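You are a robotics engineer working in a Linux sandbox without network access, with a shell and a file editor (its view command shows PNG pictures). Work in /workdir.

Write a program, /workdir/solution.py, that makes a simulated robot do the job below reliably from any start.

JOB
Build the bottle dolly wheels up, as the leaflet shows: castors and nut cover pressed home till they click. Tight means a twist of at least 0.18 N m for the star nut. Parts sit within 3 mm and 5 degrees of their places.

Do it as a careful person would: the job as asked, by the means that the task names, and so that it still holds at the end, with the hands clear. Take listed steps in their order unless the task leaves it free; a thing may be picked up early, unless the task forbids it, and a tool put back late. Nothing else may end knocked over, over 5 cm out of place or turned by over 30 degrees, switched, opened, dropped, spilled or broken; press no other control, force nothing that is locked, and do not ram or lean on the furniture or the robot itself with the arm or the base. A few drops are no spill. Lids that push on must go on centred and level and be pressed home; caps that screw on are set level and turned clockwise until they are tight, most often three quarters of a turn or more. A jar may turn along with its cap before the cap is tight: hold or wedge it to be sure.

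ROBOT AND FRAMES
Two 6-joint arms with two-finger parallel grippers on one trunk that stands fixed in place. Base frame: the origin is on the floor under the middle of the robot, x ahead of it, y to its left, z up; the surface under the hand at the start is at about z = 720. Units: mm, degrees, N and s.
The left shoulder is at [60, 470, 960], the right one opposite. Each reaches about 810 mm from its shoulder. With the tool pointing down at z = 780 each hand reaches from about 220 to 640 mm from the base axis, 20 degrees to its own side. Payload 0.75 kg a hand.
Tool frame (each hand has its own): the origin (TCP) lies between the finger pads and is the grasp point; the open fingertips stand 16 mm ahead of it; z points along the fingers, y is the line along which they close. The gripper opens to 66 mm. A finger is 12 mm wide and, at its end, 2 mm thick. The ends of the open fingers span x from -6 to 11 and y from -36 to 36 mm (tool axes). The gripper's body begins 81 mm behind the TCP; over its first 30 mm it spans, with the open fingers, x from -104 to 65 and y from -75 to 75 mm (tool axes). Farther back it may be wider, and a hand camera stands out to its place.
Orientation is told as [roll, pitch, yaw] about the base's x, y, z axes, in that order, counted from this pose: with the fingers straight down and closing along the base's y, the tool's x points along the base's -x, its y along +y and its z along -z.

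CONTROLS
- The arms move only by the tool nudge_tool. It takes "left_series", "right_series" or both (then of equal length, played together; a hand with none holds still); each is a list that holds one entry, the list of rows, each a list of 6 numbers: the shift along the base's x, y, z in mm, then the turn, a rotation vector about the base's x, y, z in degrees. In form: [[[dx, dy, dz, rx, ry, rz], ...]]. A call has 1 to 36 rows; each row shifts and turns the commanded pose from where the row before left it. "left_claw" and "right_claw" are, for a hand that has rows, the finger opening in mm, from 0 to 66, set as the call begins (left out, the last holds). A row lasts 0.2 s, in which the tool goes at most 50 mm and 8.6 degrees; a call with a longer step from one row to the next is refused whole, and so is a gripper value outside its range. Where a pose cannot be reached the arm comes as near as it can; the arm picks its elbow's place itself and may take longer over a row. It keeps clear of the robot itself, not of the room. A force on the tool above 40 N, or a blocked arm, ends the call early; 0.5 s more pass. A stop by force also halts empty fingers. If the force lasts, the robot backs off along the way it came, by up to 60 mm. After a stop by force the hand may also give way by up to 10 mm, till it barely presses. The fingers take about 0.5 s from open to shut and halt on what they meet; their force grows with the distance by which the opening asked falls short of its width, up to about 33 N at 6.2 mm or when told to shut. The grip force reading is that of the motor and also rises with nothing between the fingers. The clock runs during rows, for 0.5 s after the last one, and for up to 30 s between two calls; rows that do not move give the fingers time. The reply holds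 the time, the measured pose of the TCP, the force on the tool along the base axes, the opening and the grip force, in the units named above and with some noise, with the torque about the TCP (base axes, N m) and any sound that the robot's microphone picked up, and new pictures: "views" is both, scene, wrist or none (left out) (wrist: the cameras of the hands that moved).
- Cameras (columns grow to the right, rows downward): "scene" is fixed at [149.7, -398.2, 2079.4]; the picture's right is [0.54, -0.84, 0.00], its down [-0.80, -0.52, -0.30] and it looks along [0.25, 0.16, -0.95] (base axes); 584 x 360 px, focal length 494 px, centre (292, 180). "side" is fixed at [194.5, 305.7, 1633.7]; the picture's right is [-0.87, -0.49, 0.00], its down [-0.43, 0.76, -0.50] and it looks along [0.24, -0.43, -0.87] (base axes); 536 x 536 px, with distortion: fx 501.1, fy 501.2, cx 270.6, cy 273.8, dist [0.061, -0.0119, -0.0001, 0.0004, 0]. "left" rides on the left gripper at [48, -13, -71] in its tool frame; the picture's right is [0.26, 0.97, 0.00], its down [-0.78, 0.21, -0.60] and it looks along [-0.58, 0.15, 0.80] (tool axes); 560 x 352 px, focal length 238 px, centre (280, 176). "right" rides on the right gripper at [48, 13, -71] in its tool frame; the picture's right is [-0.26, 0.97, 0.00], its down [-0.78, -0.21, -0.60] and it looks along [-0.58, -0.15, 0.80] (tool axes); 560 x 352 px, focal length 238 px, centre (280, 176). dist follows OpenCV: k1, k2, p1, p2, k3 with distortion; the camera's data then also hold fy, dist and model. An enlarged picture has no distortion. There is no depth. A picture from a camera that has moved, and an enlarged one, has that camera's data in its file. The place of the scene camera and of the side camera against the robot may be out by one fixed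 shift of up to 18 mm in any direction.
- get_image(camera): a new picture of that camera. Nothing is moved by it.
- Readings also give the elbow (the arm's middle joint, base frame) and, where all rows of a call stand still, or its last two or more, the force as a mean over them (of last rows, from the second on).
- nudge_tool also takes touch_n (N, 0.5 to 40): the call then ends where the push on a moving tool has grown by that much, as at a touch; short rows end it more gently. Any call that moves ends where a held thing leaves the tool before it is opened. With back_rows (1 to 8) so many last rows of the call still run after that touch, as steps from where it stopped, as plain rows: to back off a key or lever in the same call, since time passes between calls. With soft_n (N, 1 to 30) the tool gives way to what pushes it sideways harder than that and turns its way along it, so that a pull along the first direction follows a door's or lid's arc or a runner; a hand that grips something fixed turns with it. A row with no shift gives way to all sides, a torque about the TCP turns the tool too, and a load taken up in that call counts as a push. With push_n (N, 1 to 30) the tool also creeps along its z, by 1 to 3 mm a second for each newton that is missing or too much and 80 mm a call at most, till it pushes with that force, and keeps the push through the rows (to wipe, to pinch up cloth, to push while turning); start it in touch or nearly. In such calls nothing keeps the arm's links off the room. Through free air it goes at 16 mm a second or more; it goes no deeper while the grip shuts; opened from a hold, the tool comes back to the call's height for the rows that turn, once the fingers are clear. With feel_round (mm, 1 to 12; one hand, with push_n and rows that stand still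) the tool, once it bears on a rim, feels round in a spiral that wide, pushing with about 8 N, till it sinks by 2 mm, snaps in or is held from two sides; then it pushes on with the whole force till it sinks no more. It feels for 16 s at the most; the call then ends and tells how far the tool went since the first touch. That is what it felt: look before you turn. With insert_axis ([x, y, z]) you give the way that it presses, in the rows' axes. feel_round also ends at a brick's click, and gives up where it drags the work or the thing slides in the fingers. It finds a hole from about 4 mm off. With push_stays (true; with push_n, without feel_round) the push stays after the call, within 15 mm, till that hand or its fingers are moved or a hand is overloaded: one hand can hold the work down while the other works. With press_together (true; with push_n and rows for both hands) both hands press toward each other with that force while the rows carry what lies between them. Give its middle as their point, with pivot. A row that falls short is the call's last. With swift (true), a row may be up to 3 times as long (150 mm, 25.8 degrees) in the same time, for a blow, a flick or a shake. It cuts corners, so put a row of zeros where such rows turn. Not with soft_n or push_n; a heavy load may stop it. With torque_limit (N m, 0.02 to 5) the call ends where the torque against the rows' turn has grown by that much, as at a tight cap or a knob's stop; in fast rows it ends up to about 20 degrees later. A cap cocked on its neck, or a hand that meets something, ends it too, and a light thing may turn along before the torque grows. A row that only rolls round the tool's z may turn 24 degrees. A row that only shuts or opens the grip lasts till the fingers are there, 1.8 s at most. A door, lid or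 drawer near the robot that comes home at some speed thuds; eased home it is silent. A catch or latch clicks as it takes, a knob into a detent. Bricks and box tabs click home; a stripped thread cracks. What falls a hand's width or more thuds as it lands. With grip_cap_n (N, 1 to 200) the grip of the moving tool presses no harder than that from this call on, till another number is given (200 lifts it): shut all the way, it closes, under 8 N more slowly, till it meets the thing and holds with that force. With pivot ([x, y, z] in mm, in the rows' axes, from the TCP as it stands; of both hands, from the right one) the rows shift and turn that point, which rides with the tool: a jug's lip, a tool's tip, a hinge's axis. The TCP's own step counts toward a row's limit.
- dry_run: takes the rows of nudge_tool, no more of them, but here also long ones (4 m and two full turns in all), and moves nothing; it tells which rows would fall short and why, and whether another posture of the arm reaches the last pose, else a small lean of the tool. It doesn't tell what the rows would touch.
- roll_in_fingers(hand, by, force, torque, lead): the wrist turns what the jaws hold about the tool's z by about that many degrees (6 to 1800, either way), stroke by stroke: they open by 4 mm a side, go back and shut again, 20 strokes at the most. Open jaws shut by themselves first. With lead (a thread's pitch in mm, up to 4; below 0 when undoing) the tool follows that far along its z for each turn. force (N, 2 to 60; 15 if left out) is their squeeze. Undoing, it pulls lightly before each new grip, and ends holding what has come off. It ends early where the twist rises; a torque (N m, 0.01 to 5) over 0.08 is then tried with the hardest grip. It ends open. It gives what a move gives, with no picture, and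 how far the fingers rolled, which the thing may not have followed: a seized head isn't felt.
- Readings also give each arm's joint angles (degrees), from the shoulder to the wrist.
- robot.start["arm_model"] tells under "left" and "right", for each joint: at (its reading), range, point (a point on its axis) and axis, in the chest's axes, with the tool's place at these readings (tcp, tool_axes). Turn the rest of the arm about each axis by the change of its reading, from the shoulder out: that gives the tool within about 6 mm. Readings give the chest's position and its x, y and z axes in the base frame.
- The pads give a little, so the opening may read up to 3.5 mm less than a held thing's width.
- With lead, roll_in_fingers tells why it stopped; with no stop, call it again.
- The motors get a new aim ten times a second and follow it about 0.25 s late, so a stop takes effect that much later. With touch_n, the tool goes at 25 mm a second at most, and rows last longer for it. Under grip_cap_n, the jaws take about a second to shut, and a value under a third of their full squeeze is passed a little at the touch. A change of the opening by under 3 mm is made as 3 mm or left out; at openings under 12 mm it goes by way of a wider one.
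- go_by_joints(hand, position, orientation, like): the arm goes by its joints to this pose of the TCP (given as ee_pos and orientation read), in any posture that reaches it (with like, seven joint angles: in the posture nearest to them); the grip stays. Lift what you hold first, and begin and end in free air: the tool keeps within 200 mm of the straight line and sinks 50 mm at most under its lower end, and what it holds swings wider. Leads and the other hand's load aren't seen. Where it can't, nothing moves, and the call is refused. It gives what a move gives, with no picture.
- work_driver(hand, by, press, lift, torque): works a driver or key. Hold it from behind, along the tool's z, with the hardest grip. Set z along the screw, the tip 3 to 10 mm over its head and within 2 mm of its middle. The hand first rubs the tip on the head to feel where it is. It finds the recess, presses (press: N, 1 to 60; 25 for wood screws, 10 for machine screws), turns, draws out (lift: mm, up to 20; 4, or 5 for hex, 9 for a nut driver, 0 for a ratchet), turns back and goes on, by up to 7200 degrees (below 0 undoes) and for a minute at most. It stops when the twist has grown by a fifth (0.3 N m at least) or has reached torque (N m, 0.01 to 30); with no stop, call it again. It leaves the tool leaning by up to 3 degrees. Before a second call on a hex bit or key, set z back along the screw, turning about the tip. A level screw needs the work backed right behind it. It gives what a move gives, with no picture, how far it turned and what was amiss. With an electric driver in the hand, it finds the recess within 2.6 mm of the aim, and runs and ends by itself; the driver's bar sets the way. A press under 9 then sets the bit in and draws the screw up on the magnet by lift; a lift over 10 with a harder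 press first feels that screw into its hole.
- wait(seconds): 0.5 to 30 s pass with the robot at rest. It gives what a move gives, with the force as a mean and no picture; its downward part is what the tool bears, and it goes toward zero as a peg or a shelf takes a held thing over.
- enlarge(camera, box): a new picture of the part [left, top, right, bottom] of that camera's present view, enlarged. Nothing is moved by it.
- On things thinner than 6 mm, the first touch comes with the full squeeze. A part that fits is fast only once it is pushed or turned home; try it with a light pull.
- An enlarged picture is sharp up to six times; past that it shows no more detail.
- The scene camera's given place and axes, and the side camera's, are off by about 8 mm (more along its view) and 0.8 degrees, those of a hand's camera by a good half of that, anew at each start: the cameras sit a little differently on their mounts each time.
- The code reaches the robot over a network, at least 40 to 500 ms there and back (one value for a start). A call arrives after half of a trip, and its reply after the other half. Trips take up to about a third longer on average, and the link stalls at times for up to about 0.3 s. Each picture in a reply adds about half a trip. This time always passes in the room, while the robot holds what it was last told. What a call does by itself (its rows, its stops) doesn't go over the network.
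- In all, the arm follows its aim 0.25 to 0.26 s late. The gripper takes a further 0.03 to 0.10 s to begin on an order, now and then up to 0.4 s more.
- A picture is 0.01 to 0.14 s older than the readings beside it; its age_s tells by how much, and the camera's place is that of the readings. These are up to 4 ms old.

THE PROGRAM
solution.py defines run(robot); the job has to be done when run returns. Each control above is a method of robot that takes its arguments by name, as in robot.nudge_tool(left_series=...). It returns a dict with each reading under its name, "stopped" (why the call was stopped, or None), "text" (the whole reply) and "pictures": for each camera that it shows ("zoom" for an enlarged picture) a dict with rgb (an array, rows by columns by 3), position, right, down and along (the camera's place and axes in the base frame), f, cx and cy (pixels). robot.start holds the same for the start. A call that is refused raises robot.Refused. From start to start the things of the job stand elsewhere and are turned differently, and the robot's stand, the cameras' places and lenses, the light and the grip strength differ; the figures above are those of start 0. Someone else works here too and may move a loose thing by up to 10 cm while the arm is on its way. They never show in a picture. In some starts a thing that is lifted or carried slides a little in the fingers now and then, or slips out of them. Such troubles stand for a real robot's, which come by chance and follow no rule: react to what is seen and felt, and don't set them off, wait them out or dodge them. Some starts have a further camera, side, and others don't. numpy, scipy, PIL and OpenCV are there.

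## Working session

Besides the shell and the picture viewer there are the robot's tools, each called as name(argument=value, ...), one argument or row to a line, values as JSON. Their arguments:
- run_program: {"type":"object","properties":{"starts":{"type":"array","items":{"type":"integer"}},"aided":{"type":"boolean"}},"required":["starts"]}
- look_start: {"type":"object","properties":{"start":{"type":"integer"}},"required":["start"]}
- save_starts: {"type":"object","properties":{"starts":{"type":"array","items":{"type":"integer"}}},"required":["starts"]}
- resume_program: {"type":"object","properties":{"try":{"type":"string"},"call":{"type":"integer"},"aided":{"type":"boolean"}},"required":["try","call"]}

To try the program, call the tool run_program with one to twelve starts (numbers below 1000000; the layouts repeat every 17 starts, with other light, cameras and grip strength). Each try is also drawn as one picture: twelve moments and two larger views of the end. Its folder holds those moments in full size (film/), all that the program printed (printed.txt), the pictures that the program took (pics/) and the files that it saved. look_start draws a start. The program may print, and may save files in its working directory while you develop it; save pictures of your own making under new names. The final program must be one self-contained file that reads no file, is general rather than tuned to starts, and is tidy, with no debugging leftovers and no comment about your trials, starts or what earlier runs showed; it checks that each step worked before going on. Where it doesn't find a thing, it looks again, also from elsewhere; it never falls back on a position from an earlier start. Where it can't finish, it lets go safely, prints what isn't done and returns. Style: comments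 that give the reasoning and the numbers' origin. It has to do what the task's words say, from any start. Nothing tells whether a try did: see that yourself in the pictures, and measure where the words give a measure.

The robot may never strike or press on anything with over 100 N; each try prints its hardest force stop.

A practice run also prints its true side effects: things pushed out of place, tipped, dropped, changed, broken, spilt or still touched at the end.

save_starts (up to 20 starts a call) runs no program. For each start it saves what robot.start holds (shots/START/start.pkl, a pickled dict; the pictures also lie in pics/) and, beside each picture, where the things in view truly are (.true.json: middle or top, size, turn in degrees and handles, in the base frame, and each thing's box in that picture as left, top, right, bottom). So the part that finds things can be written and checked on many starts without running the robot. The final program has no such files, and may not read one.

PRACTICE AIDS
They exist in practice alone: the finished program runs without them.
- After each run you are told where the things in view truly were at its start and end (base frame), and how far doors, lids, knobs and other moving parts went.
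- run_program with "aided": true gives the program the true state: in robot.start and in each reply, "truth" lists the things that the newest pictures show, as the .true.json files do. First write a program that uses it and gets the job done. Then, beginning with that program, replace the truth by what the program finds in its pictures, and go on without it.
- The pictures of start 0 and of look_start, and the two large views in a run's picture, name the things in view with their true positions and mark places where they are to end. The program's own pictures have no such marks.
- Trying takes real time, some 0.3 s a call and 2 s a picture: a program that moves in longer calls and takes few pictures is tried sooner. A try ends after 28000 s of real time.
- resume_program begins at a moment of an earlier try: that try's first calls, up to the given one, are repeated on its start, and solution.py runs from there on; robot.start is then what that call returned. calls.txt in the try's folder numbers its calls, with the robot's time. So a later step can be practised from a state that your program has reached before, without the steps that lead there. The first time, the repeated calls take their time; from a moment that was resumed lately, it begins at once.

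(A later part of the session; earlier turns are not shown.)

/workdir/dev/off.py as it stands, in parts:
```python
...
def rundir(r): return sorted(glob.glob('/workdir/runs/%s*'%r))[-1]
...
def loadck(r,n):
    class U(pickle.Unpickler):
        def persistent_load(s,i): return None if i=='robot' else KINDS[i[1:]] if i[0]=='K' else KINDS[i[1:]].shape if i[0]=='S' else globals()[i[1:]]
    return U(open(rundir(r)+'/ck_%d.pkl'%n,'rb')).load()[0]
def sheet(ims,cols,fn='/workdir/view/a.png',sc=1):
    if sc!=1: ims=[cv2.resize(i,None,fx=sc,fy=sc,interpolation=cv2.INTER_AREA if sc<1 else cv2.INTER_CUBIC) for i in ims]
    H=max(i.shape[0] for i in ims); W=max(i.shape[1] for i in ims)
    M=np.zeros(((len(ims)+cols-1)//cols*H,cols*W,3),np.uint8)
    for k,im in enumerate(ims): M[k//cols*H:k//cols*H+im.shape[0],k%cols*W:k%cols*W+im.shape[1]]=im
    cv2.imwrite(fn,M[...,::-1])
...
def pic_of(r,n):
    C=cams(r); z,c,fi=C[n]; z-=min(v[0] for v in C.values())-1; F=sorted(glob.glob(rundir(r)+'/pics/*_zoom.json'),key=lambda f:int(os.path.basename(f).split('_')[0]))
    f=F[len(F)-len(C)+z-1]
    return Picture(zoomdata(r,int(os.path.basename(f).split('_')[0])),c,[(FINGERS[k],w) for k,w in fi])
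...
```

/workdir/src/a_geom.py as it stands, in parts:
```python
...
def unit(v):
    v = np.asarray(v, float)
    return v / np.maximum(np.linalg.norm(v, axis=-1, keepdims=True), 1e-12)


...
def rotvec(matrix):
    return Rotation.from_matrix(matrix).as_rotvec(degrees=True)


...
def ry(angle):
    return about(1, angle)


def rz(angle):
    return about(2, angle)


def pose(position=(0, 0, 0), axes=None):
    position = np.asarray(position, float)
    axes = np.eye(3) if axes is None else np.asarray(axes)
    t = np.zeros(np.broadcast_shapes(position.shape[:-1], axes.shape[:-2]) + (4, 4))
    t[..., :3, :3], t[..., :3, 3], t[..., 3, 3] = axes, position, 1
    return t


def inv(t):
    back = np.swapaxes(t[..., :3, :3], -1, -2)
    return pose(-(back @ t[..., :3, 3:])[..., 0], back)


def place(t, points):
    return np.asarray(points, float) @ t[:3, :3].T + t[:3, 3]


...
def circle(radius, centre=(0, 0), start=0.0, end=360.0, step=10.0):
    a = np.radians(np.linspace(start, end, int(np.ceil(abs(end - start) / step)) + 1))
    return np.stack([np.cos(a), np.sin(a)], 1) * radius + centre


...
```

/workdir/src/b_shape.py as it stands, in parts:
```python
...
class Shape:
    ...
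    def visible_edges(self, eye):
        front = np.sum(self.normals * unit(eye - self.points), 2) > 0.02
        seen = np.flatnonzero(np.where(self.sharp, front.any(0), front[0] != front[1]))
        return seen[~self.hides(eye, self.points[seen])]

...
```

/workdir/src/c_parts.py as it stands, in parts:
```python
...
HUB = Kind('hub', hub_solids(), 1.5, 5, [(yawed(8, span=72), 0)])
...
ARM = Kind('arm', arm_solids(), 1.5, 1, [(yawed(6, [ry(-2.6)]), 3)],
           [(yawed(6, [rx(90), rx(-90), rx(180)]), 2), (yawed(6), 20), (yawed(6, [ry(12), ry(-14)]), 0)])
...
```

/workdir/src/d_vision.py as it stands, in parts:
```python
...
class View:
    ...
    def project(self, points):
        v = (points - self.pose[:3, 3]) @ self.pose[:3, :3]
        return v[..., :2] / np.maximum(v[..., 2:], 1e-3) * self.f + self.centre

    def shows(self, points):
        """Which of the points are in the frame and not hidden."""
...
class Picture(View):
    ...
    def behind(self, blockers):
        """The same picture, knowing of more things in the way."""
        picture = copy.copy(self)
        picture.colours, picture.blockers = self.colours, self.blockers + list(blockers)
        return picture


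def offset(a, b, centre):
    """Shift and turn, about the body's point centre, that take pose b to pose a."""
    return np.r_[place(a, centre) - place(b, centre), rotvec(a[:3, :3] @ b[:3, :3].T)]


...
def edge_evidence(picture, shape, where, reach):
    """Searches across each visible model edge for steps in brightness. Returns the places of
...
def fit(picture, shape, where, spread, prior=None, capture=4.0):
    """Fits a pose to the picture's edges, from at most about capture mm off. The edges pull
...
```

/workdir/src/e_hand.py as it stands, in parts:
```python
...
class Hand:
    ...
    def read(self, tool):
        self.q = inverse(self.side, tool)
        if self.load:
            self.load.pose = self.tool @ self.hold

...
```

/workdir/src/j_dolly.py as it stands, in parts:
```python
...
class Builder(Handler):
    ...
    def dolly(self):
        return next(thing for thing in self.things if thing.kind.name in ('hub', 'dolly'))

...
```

```bash
cd /workdir; grep -h "\] #" runs/018*/dev.log | cut -d' ' -f4- | tr -s ' ' | sed 's/\[ /[/g'
```

```text
lead [1, 1, 1, 0, -1, 0] (330, 85, 795)
arr miss [3.6 3.7 -4.48 -0.1 -0.01 -0.58] dq [0.69 0.27 0.53 -0.89] e [0.51 0.38 0.58 -0.08] tau [-0.11 -0.79 -0.69 -0.16]
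it0 miss [1.19 1.21 -1.41 -0.09 0.04 -0.64] dq [0.3 0.07 0.21 -0.33] e [0.58 0.39 0.61 -0.13] tau [-0.08 -0.72 -0.77 -0.24]
it1 miss [0.02 0.24 -0.33 -0.08 0.06 -0.55] dq [0.12 -0.02 0.11 -0.12] e [0.56 0.39 0.64 -0.14] tau [-0.11 -0.87 -0.84 -0.25]
it2 miss [0.19 -0.08 0.47 -0.08 0.07 -0.57] dq [0.12 -0.05 -0.01 0.03] e [0.58 0.36 0.57 -0.05] tau [-0.46 -1.72 -1.47 -0.36]
it3 miss [-0.16 -0.58 0.74 -0.15 0.01 -0.56] dq [0.04 -0.09 0.02 -0.05] e [0.52 0.29 0.55 -0.06] tau [-0.24 -0.63 -0.67 -0.28]
d7 miss [-0.14 -1.16 -1.35 -0.1 0.12 -0.54] dq [0.03 0.27 -0.21 -0.08] e [0.51 0.65 0.33 -0.09] tau [-0.26 -0.91 -0.86 -0.23]
d22 miss [-0.38 -1.53 -0.97 -0.18 0.24 -0.53] dq [0.05 0.26 -0.28 0.01] e [0.52 0.64 0.27 0.01] tau [-0.21 -0.66 -0.68 -0.21]
lead [1, 1, 1, 0, -1, 0] (330, 85, 795)
arr miss [4.29 4.63 -5.86 0.11 0.01 0.21] dq [0.69 0.47 0.44 -0.81] e [0.51 0.57 0.48 0.01] tau [-0.01 -1.11 -0.79 -0.09]
it0 miss [1.5 0.31 -1.61 0.04 0.02 0.14] dq [0.15 0.3 -0.2 -0.05] e [0.52 0.68 0.31 -0.03] tau [-0.29 -1.26 -0.98 -0.16]
it1 miss [0.73 -1.13 0.84 -0.11 -0.09 0.13] dq [-0.02 0.05 -0.27 0.08] e [0.49 0.66 0.14 -0.04] tau [-0.06 -0.45 -0.1 0.13]
it2 miss [0.88 -1.53 1.02 -0.18 -0.15 0.14] dq [-0.04 0.05 -0.28 0. ] e [0.48 0.77 -0.27 0.16] tau [-0.09 -0.05 0.62 0.4 ]
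it3 miss [0.98 -1.88 2.37 -0.55 -0.33 0.18] dq [-0.03 -0.25 0.06 -0.45] e [0.47 0.62 -0.43 0.06] tau [0.05 0.39 1.65 0.97]
d7 miss [-0.07 -0.71 0.56 -0.35 -0.24 0.21] dq [-0.08 -0.19 0.32 -0.56] e [0.43 0.68 -0.16 -0.04] tau [0.05 -0.63 0.12 0.35]
d22 miss [-0.88 -0.66 0.53 -0.41 -0.13 0.24] dq [-0.1 -0.25 0.46 -0.63] e [0.41 0.6 0. -0.1 ] tau [0.08 0.03 0.97 0.73]
lead [1, 1, -1, 0, -1, 0] (330, 85, 795)
arr miss [6.31 0.41 -2.08 -0.17 -0.14 -0.05] dq [0.65 0.63 -0.68 -0.17] e [0.48 0.72 -0.73 -0.15] tau [-0.17 0.65 2.07 1.26]
it0 miss [1.17 0.55 -0.83 -0.04 -0.05 0.06] dq [0.14 0.09 0.02 -0.18] e [0.46 0.73 -0.69 -0.08] tau [0.35 0.03 1.47 1.01]
it1 miss [0.91 0.6 -0.92 -0.04 -0.06 -0.04] dq [0.12 0.07 0.09 -0.23] e [0.58 0.8 -0.64 -0.22] tau [0.27 0.2 1.57 1.04]
it2 miss [0.14 0.24 -0.14 -0.03 -0.04 0.05] dq [0.02 -0.03 0.09 -0.12] e [0.59 0.79 -0.62 -0.23] tau [-0.09 0.6 1.68 0.98]
d7 miss [-1.21 0.27 -0.06 -0.06 0. -0.03] dq [-0.08 -0.16 0.33 -0.22] e [0.49 0.65 -0.36 -0.33] tau [0.04 0.36 1.53 0.99]
d22 miss [-2.69 1.46 -0.92 0.19 0.37 0.07] dq [-0.08 -0.14 0.41 0.09] e [0.49 0.65 -0.25 -0.01] tau [0.08 -0.05 0.84 0.65]
lead [1, 1, -1, 0, -1, 0] (330, 85, 795)
arr miss [4.89 0.27 -3.39 0.01 -0.28 0.17] dq [0.38 0.7 -0.53 -0.33] e [0.2 0.8 -0.58 -0.31] tau [-0.25 0.09 1.47 1.01]
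it0 miss [1.99 0.67 -0.71 0.11 -0.19 0.25] dq [0.12 0.17 -0.15 -0.04] e [0.33 0.82 -0.68 -0.13] tau [0.01 0.18 1.59 1.11]
it1 miss [0.03 -0.09 -0.63 0.12 -0.19 0.15] dq [-0.12 0.08 -0.01 -0.08] e [0.3 0.88 -0.67 -0.21] tau [-0.05 0.56 1.68 1. ]
it2 miss [-0.54 0.6 -0.41 0.2 -0.12 0.15] dq [-0.12 -0.03 0.14 -0.02] e [0.29 0.84 -0.53 -0.2 ] tau [0.13 -0.08 1. 0.76]
it3 miss [-0.79 0.7 -0.49 0.27 -0.06 0.13] dq [-0.14 -0.01 0.09 0.11] e [0.26 0.79 -0.35 -0.23] tau [-0.19 -0.26 1.02 0.86]
d7 miss [-1.63 1.5 0.09 0.46 0.05 0.13] dq [-0.17 -0.14 0.18 0.37] e [0.23 0.64 -0.25 0.04] tau [-0.2 -0.09 0.43 0.37]
d22 miss [-3.05 2.89 -2.18 0.63 0.34 0.16] dq [-0.16 -0.03 0.44 0.3 ] e [0.24 0.74 0.03 -0.02] tau [-0.23 -1.1 -0.41 0.13]
lead [1, 1, 1, 0, -1, 0] (300, 200, 800)
arr miss [2.61 0.73 -4. -0.13 -0.24 0.1 ] dq [0.32 0.61 0.07 -0.94] e [0.13 0.7 0.13 -0.13] tau [-0.56 -0.67 -0.76 -0.23]
it0 miss [2.08 -0.52 -0.3 -0.34 -0.34 -0.03] dq [0.18 0.08 0.03 -0.59] e [0.29 0.71 -0.03 -0.23] tau [-0.34 -0.22 0.36 0.32]
it1 miss [1.44 -2.23 1.84 -0.51 -0.54 -0.04] dq [-0.1 -0.21 0. -0.53] e [0.18 0.65 -0.4 -0.06] tau [-0.2 -0.03 0.88 0.53]
it2 miss [0.49 -1.23 1.69 -0.66 -0.69 -0.01] dq [-0.12 -0.46 0.54 -1.03] e [0.13 0.48 -0.47 -0.04] tau [0.23 0.4 1.73 0.87]
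it3 miss [-0.02 -0.73 0.98 -0.75 -0.72 0.02] dq [-0.11 -0.49 0.81 -1.36] e [0.08 0.4 -0.51 0.01] tau [0.07 0.33 1.31 0.64]
d7 miss [-0.85 0.11 -0.9 -0.7 -0.66 -0.05] dq [-0.1 -0.32 1.04 -1.68] e [0.08 0.54 -0.26 -0.29] tau [-0.01 -0.15 0.66 0.47]
d22 miss [-2.96 1.31 -1.81 -0.64 -0.38 -0.02] dq [-0.13 -0.34 1.39 -1.78] e [0.06 0.48 0.1 -0.34] tau [0.44 -0.22 0.54 0.42]
lead [1, 1, 1, 0, -1, 0] (300, 200, 800)
arr miss [3.17 3.66 -4.57 -0.08 -0.46 0.23] dq [0.55 0.38 0.64 -1.38] e [0.36 0.48 0.7 -0.58] tau [-0.05 -0.78 -0.8 -0.17]
it0 miss [0.1 -0.23 -0.15 -0.11 -0.39 -0.14] dq [-0.13 -0.09 0.24 -0.5 ] e [0.25 0.41 0.54 -0.38] tau [-0.18 -0.57 -0.57 -0.12]
d7 miss [-0.21 -0.56 -1.49 -0.09 -0.21 -0.12] dq [-0.13 0.18 0.14 -0.52] e [0.25 0.68 0.42 -0.38] tau [-0.08 -0.73 -0.9 -0.26]
d22 miss [-1.48 -1.32 0.36 -0.31 -0.13 0.08] dq [-0.26 -0.16 0.29 -0.45] e [0.12 0.36 0.57 -0.3 ] tau [-0.2 -0.83 -0.82 -0.19]
lead [1, 1, -1, 0, -1, 0] (300, 200, 800)
arr miss [5.49 -0.89 -1.3 -0.24 -0.42 0.06] dq [0.46 0.55 -0.55 -0.46] e [0.28 0.64 -0.6 -0.45] tau [-0.1 0.02 1.21 0.74]
it0 miss [0.18 0.05 -0.83 -0.12 -0.3 -0.03] dq [-0.06 0.01 0.26 -0.56] e [0.2 0.66 -0.5 -0.42] tau [0.06 -0.04 1.03 0.59]
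it1 miss [0.11 -0.16 0.35 -0.21 -0.4 -0.03] dq [-0.1 -0.2 0.33 -0.55] e [0.18 0.56 -0.43 -0.53] tau [-0.45 0.4 1.33 0.71]
it2 miss [-0.14 -0.03 0.14 -0.11 -0.39 -0.04] dq [-0.15 -0.17 0.31 -0.47] e [0.13 0.56 -0.49 -0.38] tau [0.15 0.38 1.48 0.81]
d7 miss [-1.37 0.42 0.28 -0.07 -0.3 -0.13] dq [-0.21 -0.3 0.5 -0.45] e [0.07 0.43 -0.3 -0.34] tau [-0.17 0.04 0.96 0.58]
d22 miss [-3.11 1.33 -0.73 -0.02 -0.01 -0.01] dq [-0.22 -0.27 0.75 -0.5 ] e [0.06 0.43 -0.04 -0.35] tau [-0.23 -0.34 0.38 0.37]
lead [1, 1, -1, 0, -1, 0] (300, 200, 800)
arr miss [4.16 -0.04 -1.39 -0.25 -0.33 0.07] dq [0.43 0.39 -0.24 -0.56] e [0.26 0.49 -0.29 -0.55] tau [-0.09 0.38 1.99 1.12]
it0 miss [0.56 0.29 0.38 -0.23 -0.31 0.07] dq [0.04 -0.19 0.31 -0.49] e [0.24 0.32 -0.18 -0.48] tau [0.02 0.3 1.72 0.95]
it1 miss [-0.27 0.14 -0.14 -0.12 -0.29 0.07] dq [-0.11 -0.14 0.33 -0.47] e [0.18 0.34 -0.19 -0.4 ] tau [-0.36 0.39 1.73 0.87]
d7 miss [-1.19 0.71 -1.11 -0.17 -0.23 -0. ] dq [-0.1 -0.12 0.6 -0.76] e [0.18 0.35 0.08 -0.68] tau [0.09 -0.12 1.1 0.72]
d22 miss [-3.29 1.81 -1.71 -0.03 0.08 0.01] dq [-0.16 -0.16 0.83 -0.64] e [0.13 0.29 0.33 -0.53] tau [0.12 -0.28 0.13 0.21]
lead [1, 1, 1, 0, -1, 0] (470, 90, 795)
arr miss [3.06 4.33 -6.17 -0.2 -0.15 0.03] dq [0.55 0.09 1.09 -1.43] e [0.37 0.21 1.12 -0.6 ] tau [-0.23 -0.38 0.29 0.45]
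it0 miss [-0.41 0.62 -2.68 -0.02 0. -0.37] dq [0.06 0.01 0.52 -0.54] e [0.27 0.32 1.09 -0.49] tau [-0.23 -1.21 -0.96 -0.31]
it1 miss [-0.55 0.38 -0.58 -0.03 0.01 -0.4 ] dq [0.03 -0.15 0.42 -0.28] e [0.26 0.19 1.39 -0.65] tau [-0.55 -0.91 -1.01 -0.49]
it2 miss [0.75 -1.5 2.58 -0.28 -0.19 -0.43] dq [0.01 -0.14 -0.19 0. ] e [0.22 0.09 1.09 -0.57] tau [-0.14 -1.2 -1.34 -0.68]
it3 miss [1.84 -2.17 3.02 -0.56 -0.49 -0.38] dq [0.03 -0.23 -0.04 -0.47] e [0.2 0.18 0.43 -0.41] tau [0.38 0.33 1.39 1.13]
d7 miss [1.3 -1.94 0.9 -0.44 -0.44 -0.45] dq [-0.01 -0.08 0.08 -0.61] e [0.16 0.31 0.57 -0.57] tau [-0.2 -0.08 0.82 0.85]
d22 miss [0.04 -0.99 -1.06 -0.19 -0.09 -0.46] dq [-0. 0.08 0.08 -0.36] e [0.17 0.44 0.65 -0.34] tau [-1.14 -0.69 -0.83 -0.45]
lead [1, 1, 1, 0, -1, 0] (470, 90, 795)
arr miss [3.21 5.67 -10.56 0.19 0.1 0.21] dq [0.6 0.68 0.75 -1.22] e [0.42 0.79 0.77 -0.39] tau [-0.06 -0.76 -0.63 -0.19]
it0 miss [0.23 -0.13 -2.3 0.18 0.17 -0.06] dq [0.01 0.49 -0.55 0.31] e [0.3 0.91 0.45 -0.19] tau [-0.36 -0.99 -0.92 -0.38]
it1 miss [0.13 -0.05 0.27 0.13 0.09 -0.06] dq [-0. 0.15 -0.37 0.38] e [0.3 0.79 0.58 -0.3 ] tau [-0.34 -0.79 -0.5 -0.07]
d7 miss [0.82 -0.61 2.13 -0.14 -0.1 -0.13] dq [0.04 -0.09 -0.22 0.14] e [0.34 0.56 0.73 -0.53] tau [0.12 -0.02 0.64 0.67]
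d22 miss [-0.51 -0.67 1.13 0.06 0.17 -0.14] dq [-0.04 0.05 -0.35 0.47] e [0.26 0.7 0.6 -0.19] tau [-0.2 -1.71 -1.3 -0.38]
lead [1, 1, -1, 0, -1, 0] (470, 90, 795)
arr miss [6.3 1.31 -6.35 -0.05 0.01 -0.04] dq [0.56 1.46 -1.6 0.11] e [0.38 1.56 -1.66 0.14] tau [0.03 1.15 2.57 1.89]
it0 miss [0.84 -0.73 -2.61 -0. 0.05 -0.03] dq [0.02 0.54 -0.55 0.04] e [0.25 1.73 -1.8 0.13] tau [-0.35 0.98 2.26 1.7 ]
it1 miss [-0.7 0.66 -0.51 0.18 0.17 -0.05] dq [-0. 0.02 0.02 0.21] e [0.24 1.66 -1.67 0.29] tau [0.09 0.95 2.43 1.81]
it2 miss [-1.16 0.94 -0.29 0.23 0.26 -0.06] dq [-0. -0.05 0.09 0.3 ] e [0.24 1.39 -1.11 0.1 ] tau [0.15 0.38 0.91 0.71]
it3 miss [-1.44 0.93 1.4 0.36 0.3 -0.1 ] dq [-0.05 -0.13 -0.1 0.7 ] e [0.18 0.97 -0.58 0.12] tau [-0.63 -0.8 -1.35 -0.88]
d7 miss [-2.03 1.82 -4.05 0.64 0.62 -0.08] dq [-0.02 0.45 -0.24 0.67] e [0.21 1.54 -0.7 0.08] tau [0.34 -0.96 -0.79 -0.26]
d22 miss [-1.61 0.74 -3.1 0.54 0.59 -0.08] dq [-0.05 0.57 -0.66 0.89] e [0.18 1.63 -1.08 0.29] tau [-0.01 -0.71 -0.24 0.13]
lead [1, 1, -1, 0, -1, 0] (470, 90, 795)
arr miss [1.61 4.48 -13.85 0.56 0.8 -0.11] dq [0.51 1.54 -0.42 -0.15] e [0.33 1.63 -0.48 -0.12] tau [0.22 0.82 2.19 1.7 ]
it0 miss [-3.67 4.08 -9.07 1.32 1.56 -0.3 ] dq [0.12 1.18 -0.88 1.74] e [0.27 1.74 0.23 0.11] tau [-0.11 -1.34 -0.99 -0.27]
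it1 miss [2.2 -1.17 5.68 0.76 1. -0.33] dq [0.15 1.16 -3.67 3.76] e [0.32 1.23 -0.06 0.11] tau [-0.34 -1.37 -1.84 -1. ]
it2 miss [3.48 -3.05 5.38 0.38 0.52 -0.35] dq [0.08 1.22 -3.61 3.03] e [0.32 1.36 -1.18 0.48] tau [0.04 0.95 1.62 1.03]
it3 miss [-2.02 1.31 -6.49 0.75 0.98 -0.25] dq [0.03 1.04 -0.97 1.16] e [0.29 1.83 -0.77 0.19] tau [0.31 0.87 2.27 1.7 ]
d7 miss [-2.36 0.9 -6.15 0.64 0.82 -0.3 ] dq [-0.03 0.86 -0.65 0.83] e [0.24 1.65 -0.43 -0.14] tau [0.58 1.35 2.38 1.65]
d22 miss [-5.13 3.19 -11.58 1.31 1.5 -0.32] dq [-0.06 1.32 -0.66 1.33] e [0.2 2.09 -0.41 0.36] tau [-0.47 -0.96 -0.82 -0.32]
```

```bash
cd /workdir
python3 - <<'E'
exec(open('dev/off.py').read())
p=pic_of('017_start5',148); q=pic_of('017_start1',122); r=pic_of('017_start1',123)
print(p.rgb.shape)
g=lambda a:(255*(a/255.)**0.6).astype(np.uint8)
sheet([g(p.rgb),g(q.rgb),g(r.rgb),g(pic_of('017_start5',147).rgb)],2,sc=1)
E
```

```text
(352, 560, 3)
```

View /workdir/view/a.png

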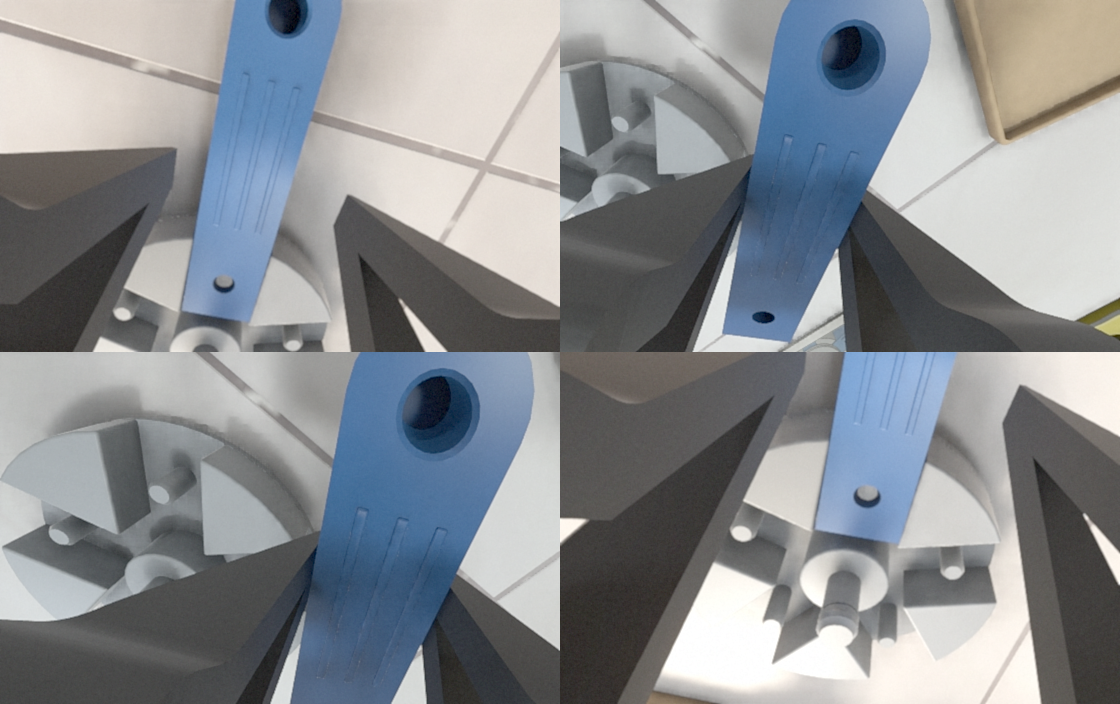

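```bash
cd /workdir; cat > dev/t9.py <<'E'
exec(open('dev/off.py').read())
b=loadck('017_start5',148)
H=b.dolly.pose; seat=b.filled[0]
ims=[]
for n in (147,148):
    p=pic_of('017_start5',n)
    s=fit(p.behind([(ARM.shape,H@seat.at)]),HUB.shape,H,(3,3,3,1,1,3)); print(n,'hub',s.pose[:3,3],s.edges,rotvec(s.pose[:3,:3]),np.sqrt(np.diag(np.linalg.inv(s.information))))
    if n==147: Hh=s.pose
    v=p.behind([(HUB.shape,Hh)])
    a=fit(v,ARM.shape,Hh@seat.at,(3,3,3,3,3,3)); print('free arm',offset(inv(Hh@seat.at)@a.pose,pose(),np.zeros(3)),a.edges,np.sqrt(np.diag(np.linalg.inv(a.information))))
    a=fit(v,ARM.shape,Hh@seat.at,(3,3,.01,.01,.01,3)); print('flat arm',offset(inv(Hh@seat.at)@a.pose,pose(),np.zeros(3)),a.edges)
    im=cv2.resize((255*(p.rgb/255.)**0.6).astype(np.uint8),None,fx=3,fy=3,interpolation=cv2.INTER_CUBIC)
    for sh,T,c in((HUB.shape,Hh,(0,200,0)),(ARM.shape,a.pose,(255,0,0))):
        Q=place(T,sh.points[sh.visible_edges(place(inv(T),p.pose[:3,3]))]); Q=Q[(v if sh is ARM.shape else p.behind([(ARM.shape,a.pose)])).shows(Q)]
        for u in p.project(Q): cv2.circle(im,tuple(np.round((u*3+1)*16).astype(int)),20,c,-1,cv2.LINE_AA,4)
    ims.append(im[:,400:1250])
sheet(ims,2)
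E
python3 dev/t9.py
```

```text
147 hub [455.62 -63.2  720.16] 0.7497120325850437 [-0.26 -0.47 18.03] [0.06 0.15 0.17 0.11 0.12 0.1 ]
free arm [ 1.98  0.82  2.84 -0.07  0.23  1.25] 0.9169563730219266 [0.3  0.4  0.65 0.76 1.37 0.18]
flat arm [-0.35  0.45  0.   -0.   -0.01  0.72] 0.7421149023857656
148 hub [455.54 -63.54 719.87] 0.8196678667846197 [-0.32 -0.43 17.95] [0.12 0.25 0.33 0.31 0.35 0.34]
free arm [ 1.19  0.58  1.77 -0.34  0.72  1.02] 0.9104863832725503 [0.37 0.15 0.33 0.38 1.74 0.09]
flat arm [ 0.05  0.67  0.01 -0.   -0.01  0.88] 0.7899082889616867
```

View /workdir/view/a.png

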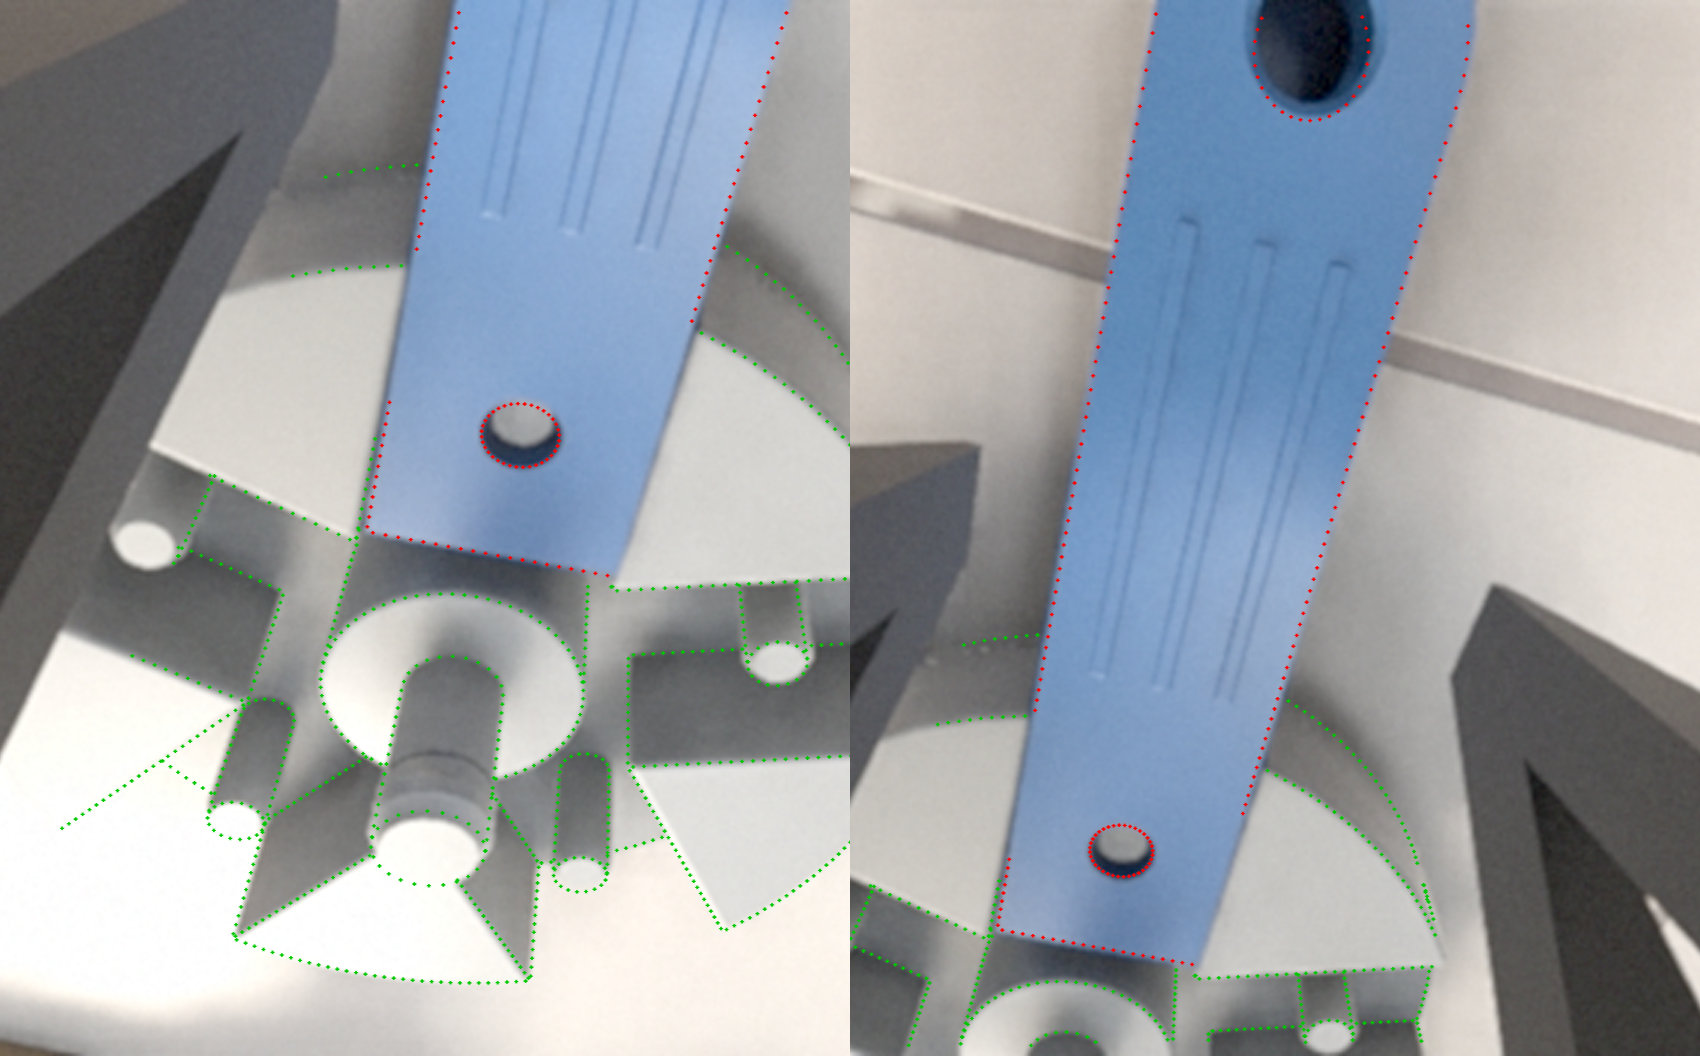

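```bash
cd /workdir; cat > dev/t9.py <<'E'
exec(open('dev/off.py').read())
def resid(p,shape,T,groups):
    idx=shape.visible_edges(place(inv(T),p.pose[:3,3])); idx=idx[p.shows(place(T,shape.points[idx]))]
    pl,st,J,ln,seen=edge_evidence(p,shape,T,5)
    w=st*np.exp(-0.5*(pl/3)**2); k=w.argmax(1); r=pl[np.arange(len(k)),k]; ok=w.max(1)>0.3
    P=shape.points[idx]; out={}
    for name,(sel,nrm) in groups.items():
        m=sel(P)&ok
        if m.sum()<4: continue
        g=np.sum(J[m,:3]*(nrm(P[m])@T[:3,:3].T),1); good=np.abs(g)>0.3*np.abs(g).max()
        out[name]=round(float(np.median(r[m][good]/g[good])),2)
    return out
rad=lambda c:(lambda P:unit((P-[c,0,0])*[1,1,0])); const=lambda v:(lambda P:np.tile(v,(len(P),1)))
near=lambda c,r:(lambda P:np.abs(np.hypot(P[:,0]-c,P[:,1])-r)<0.3)
top=lambda P:P[:,2]>26.9
G={'y+':(lambda P:top(P)&(P[:,1]>14.5)&(P[:,0]<45),const([0,1,0])),'y-':(lambda P:top(P)&(P[:,1]<-14.5)&(P[:,0]<45),const([0,-1,0])),
 'end':(lambda P:top(P)&(P[:,0]<-63),const([1,0,0])),'hx':(near(-46.2,4.4),const([1,0,0])),'hr':(near(-46.2,4.4),rad(-46.2)),
 'hx+':(lambda P:near(-46.2,4.4)(P)&(P[:,0]>-44),const([1,0,0])),'hx-':(lambda P:near(-46.2,4.4)(P)&(P[:,0]<-48.4),const([1,0,0])),
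 'round':(lambda P:top(P)&near(49,15)(P)&(P[:,0]>56),rad(49))}
b=loadck('017_start5',148); H=b.dolly.pose; seat=b.filled[0]
for n in (147,148):
    p=pic_of('017_start5',n); Hh=fit(p.behind([(ARM.shape,H@seat.at)]),HUB.shape,H,(3,3,3,1,1,3)).pose
    a=fit(p,ARM.shape,Hh@seat.at,(.01,.01,.01,.01,.01,3)); a=fit(p,ARM.shape,a.pose,(1,.01,.01,.01,.01,3))
    print(n,resid(p,ARM.shape,a.pose,G))
import re
for run in('017_start1','017_start5'):
    for l in open(rundir(run)+'/dev.log'):
        m=re.match(r'\[(\d+) .*fit#\d+ arm e0.9.* \[ *(\S+) +(\S+) +(\S+) *\] yaw (\S+) tilt (\S+)',l)
        if m and int(m[1])>104 and float(m[4])<741 and float(m[6])>2:
            p=pic_of(run,int(m[1])); R=rz(float(m[5]))@ry(-2.6); c=np.array([float(m[k]) for k in(2,3,4)])
            ray=c-p.pose[:3,3]; c=c+ray*(736.2-c[2])/ray[2]
            a=fit(p,ARM.shape,pose(c-R@ARM.shape.centre,R),(3,3,.01,1,1,3)); print(run,m[1],m[4],'%.0f'%np.linalg.norm(ray),resid(p,ARM.shape,a.pose,G))
E
python3 dev/t9.py
```

```text
147 {'y+': 0.24, 'y-': 0.3, 'end': -0.5, 'hx': 0.02, 'hr': 0.19, 'hx+': 0.21, 'hx-': -0.31}
148 {'y+': 0.24, 'y-': 0.37, 'end': -0.56, 'hx': 0.04, 'hr': 0.06, 'hx+': 0.07, 'hx-': -0.06}
017_start1 111 738.4 172 {'y+': 0.33, 'y-': 0.35, 'end': -0.23, 'hx': -0.18, 'hr': 0.1, 'hx+': -0.0, 'hx-': -0.31, 'round': 0.74}
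017_start1 114 738.5 140 {'y+': 0.22, 'y-': 0.32, 'end': -0.53, 'hx': -1.39, 'hr': -0.13, 'hx+': -1.55, 'hx-': -1.23, 'round': 0.25}
017_start1 142 739.1 182 {'y+': 0.35, 'y-': 0.31, 'hx': -1.75, 'hr': -0.09, 'hx+': -1.83, 'hx-': -0.13, 'round': 0.09}
017_start1 145 738.8 140 {'y+': 0.22, 'y-': 0.32, 'end': -0.57, 'hx': -1.43, 'hr': -0.17, 'hx+': -1.51, 'hx-': -1.34}
017_start1 193 739.1 186 {'y+': 0.53, 'y-': 0.33, 'end': -1.93, 'hx': -1.79, 'hr': -0.6, 'hx+': -1.79, 'hx-': -1.82, 'round': 0.04}
017_start1 196 738.6 148 {'y+': 0.23, 'y-': 0.33, 'end': -0.44, 'hx': -1.3, 'hr': -0.15, 'hx+': -1.47, 'hx-': -1.17, 'round': 0.27}
017_start5 106 739.3 180 {'y+': 0.29, 'y-': 0.32, 'end': -0.03, 'hx': -0.02, 'hr': 0.0, 'hx+': -0.02, 'hx-': -0.03}
017_start5 109 738.6 150 {'y+': 0.27, 'y-': 0.32, 'end': -0.12, 'hx': -0.81, 'hr': -0.2, 'hx+': -1.02, 'hx-': -0.67}
017_start5 150 738.7 188 {'y+': 0.25, 'y-': 0.24, 'round': 0.05}
017_start5 153 738. 146 {'y+': 0.2, 'y-': 0.17, 'end': -0.02, 'hx': -0.37, 'hr': -0.06, 'hx+': -0.44, 'hx-': -0.28}
```

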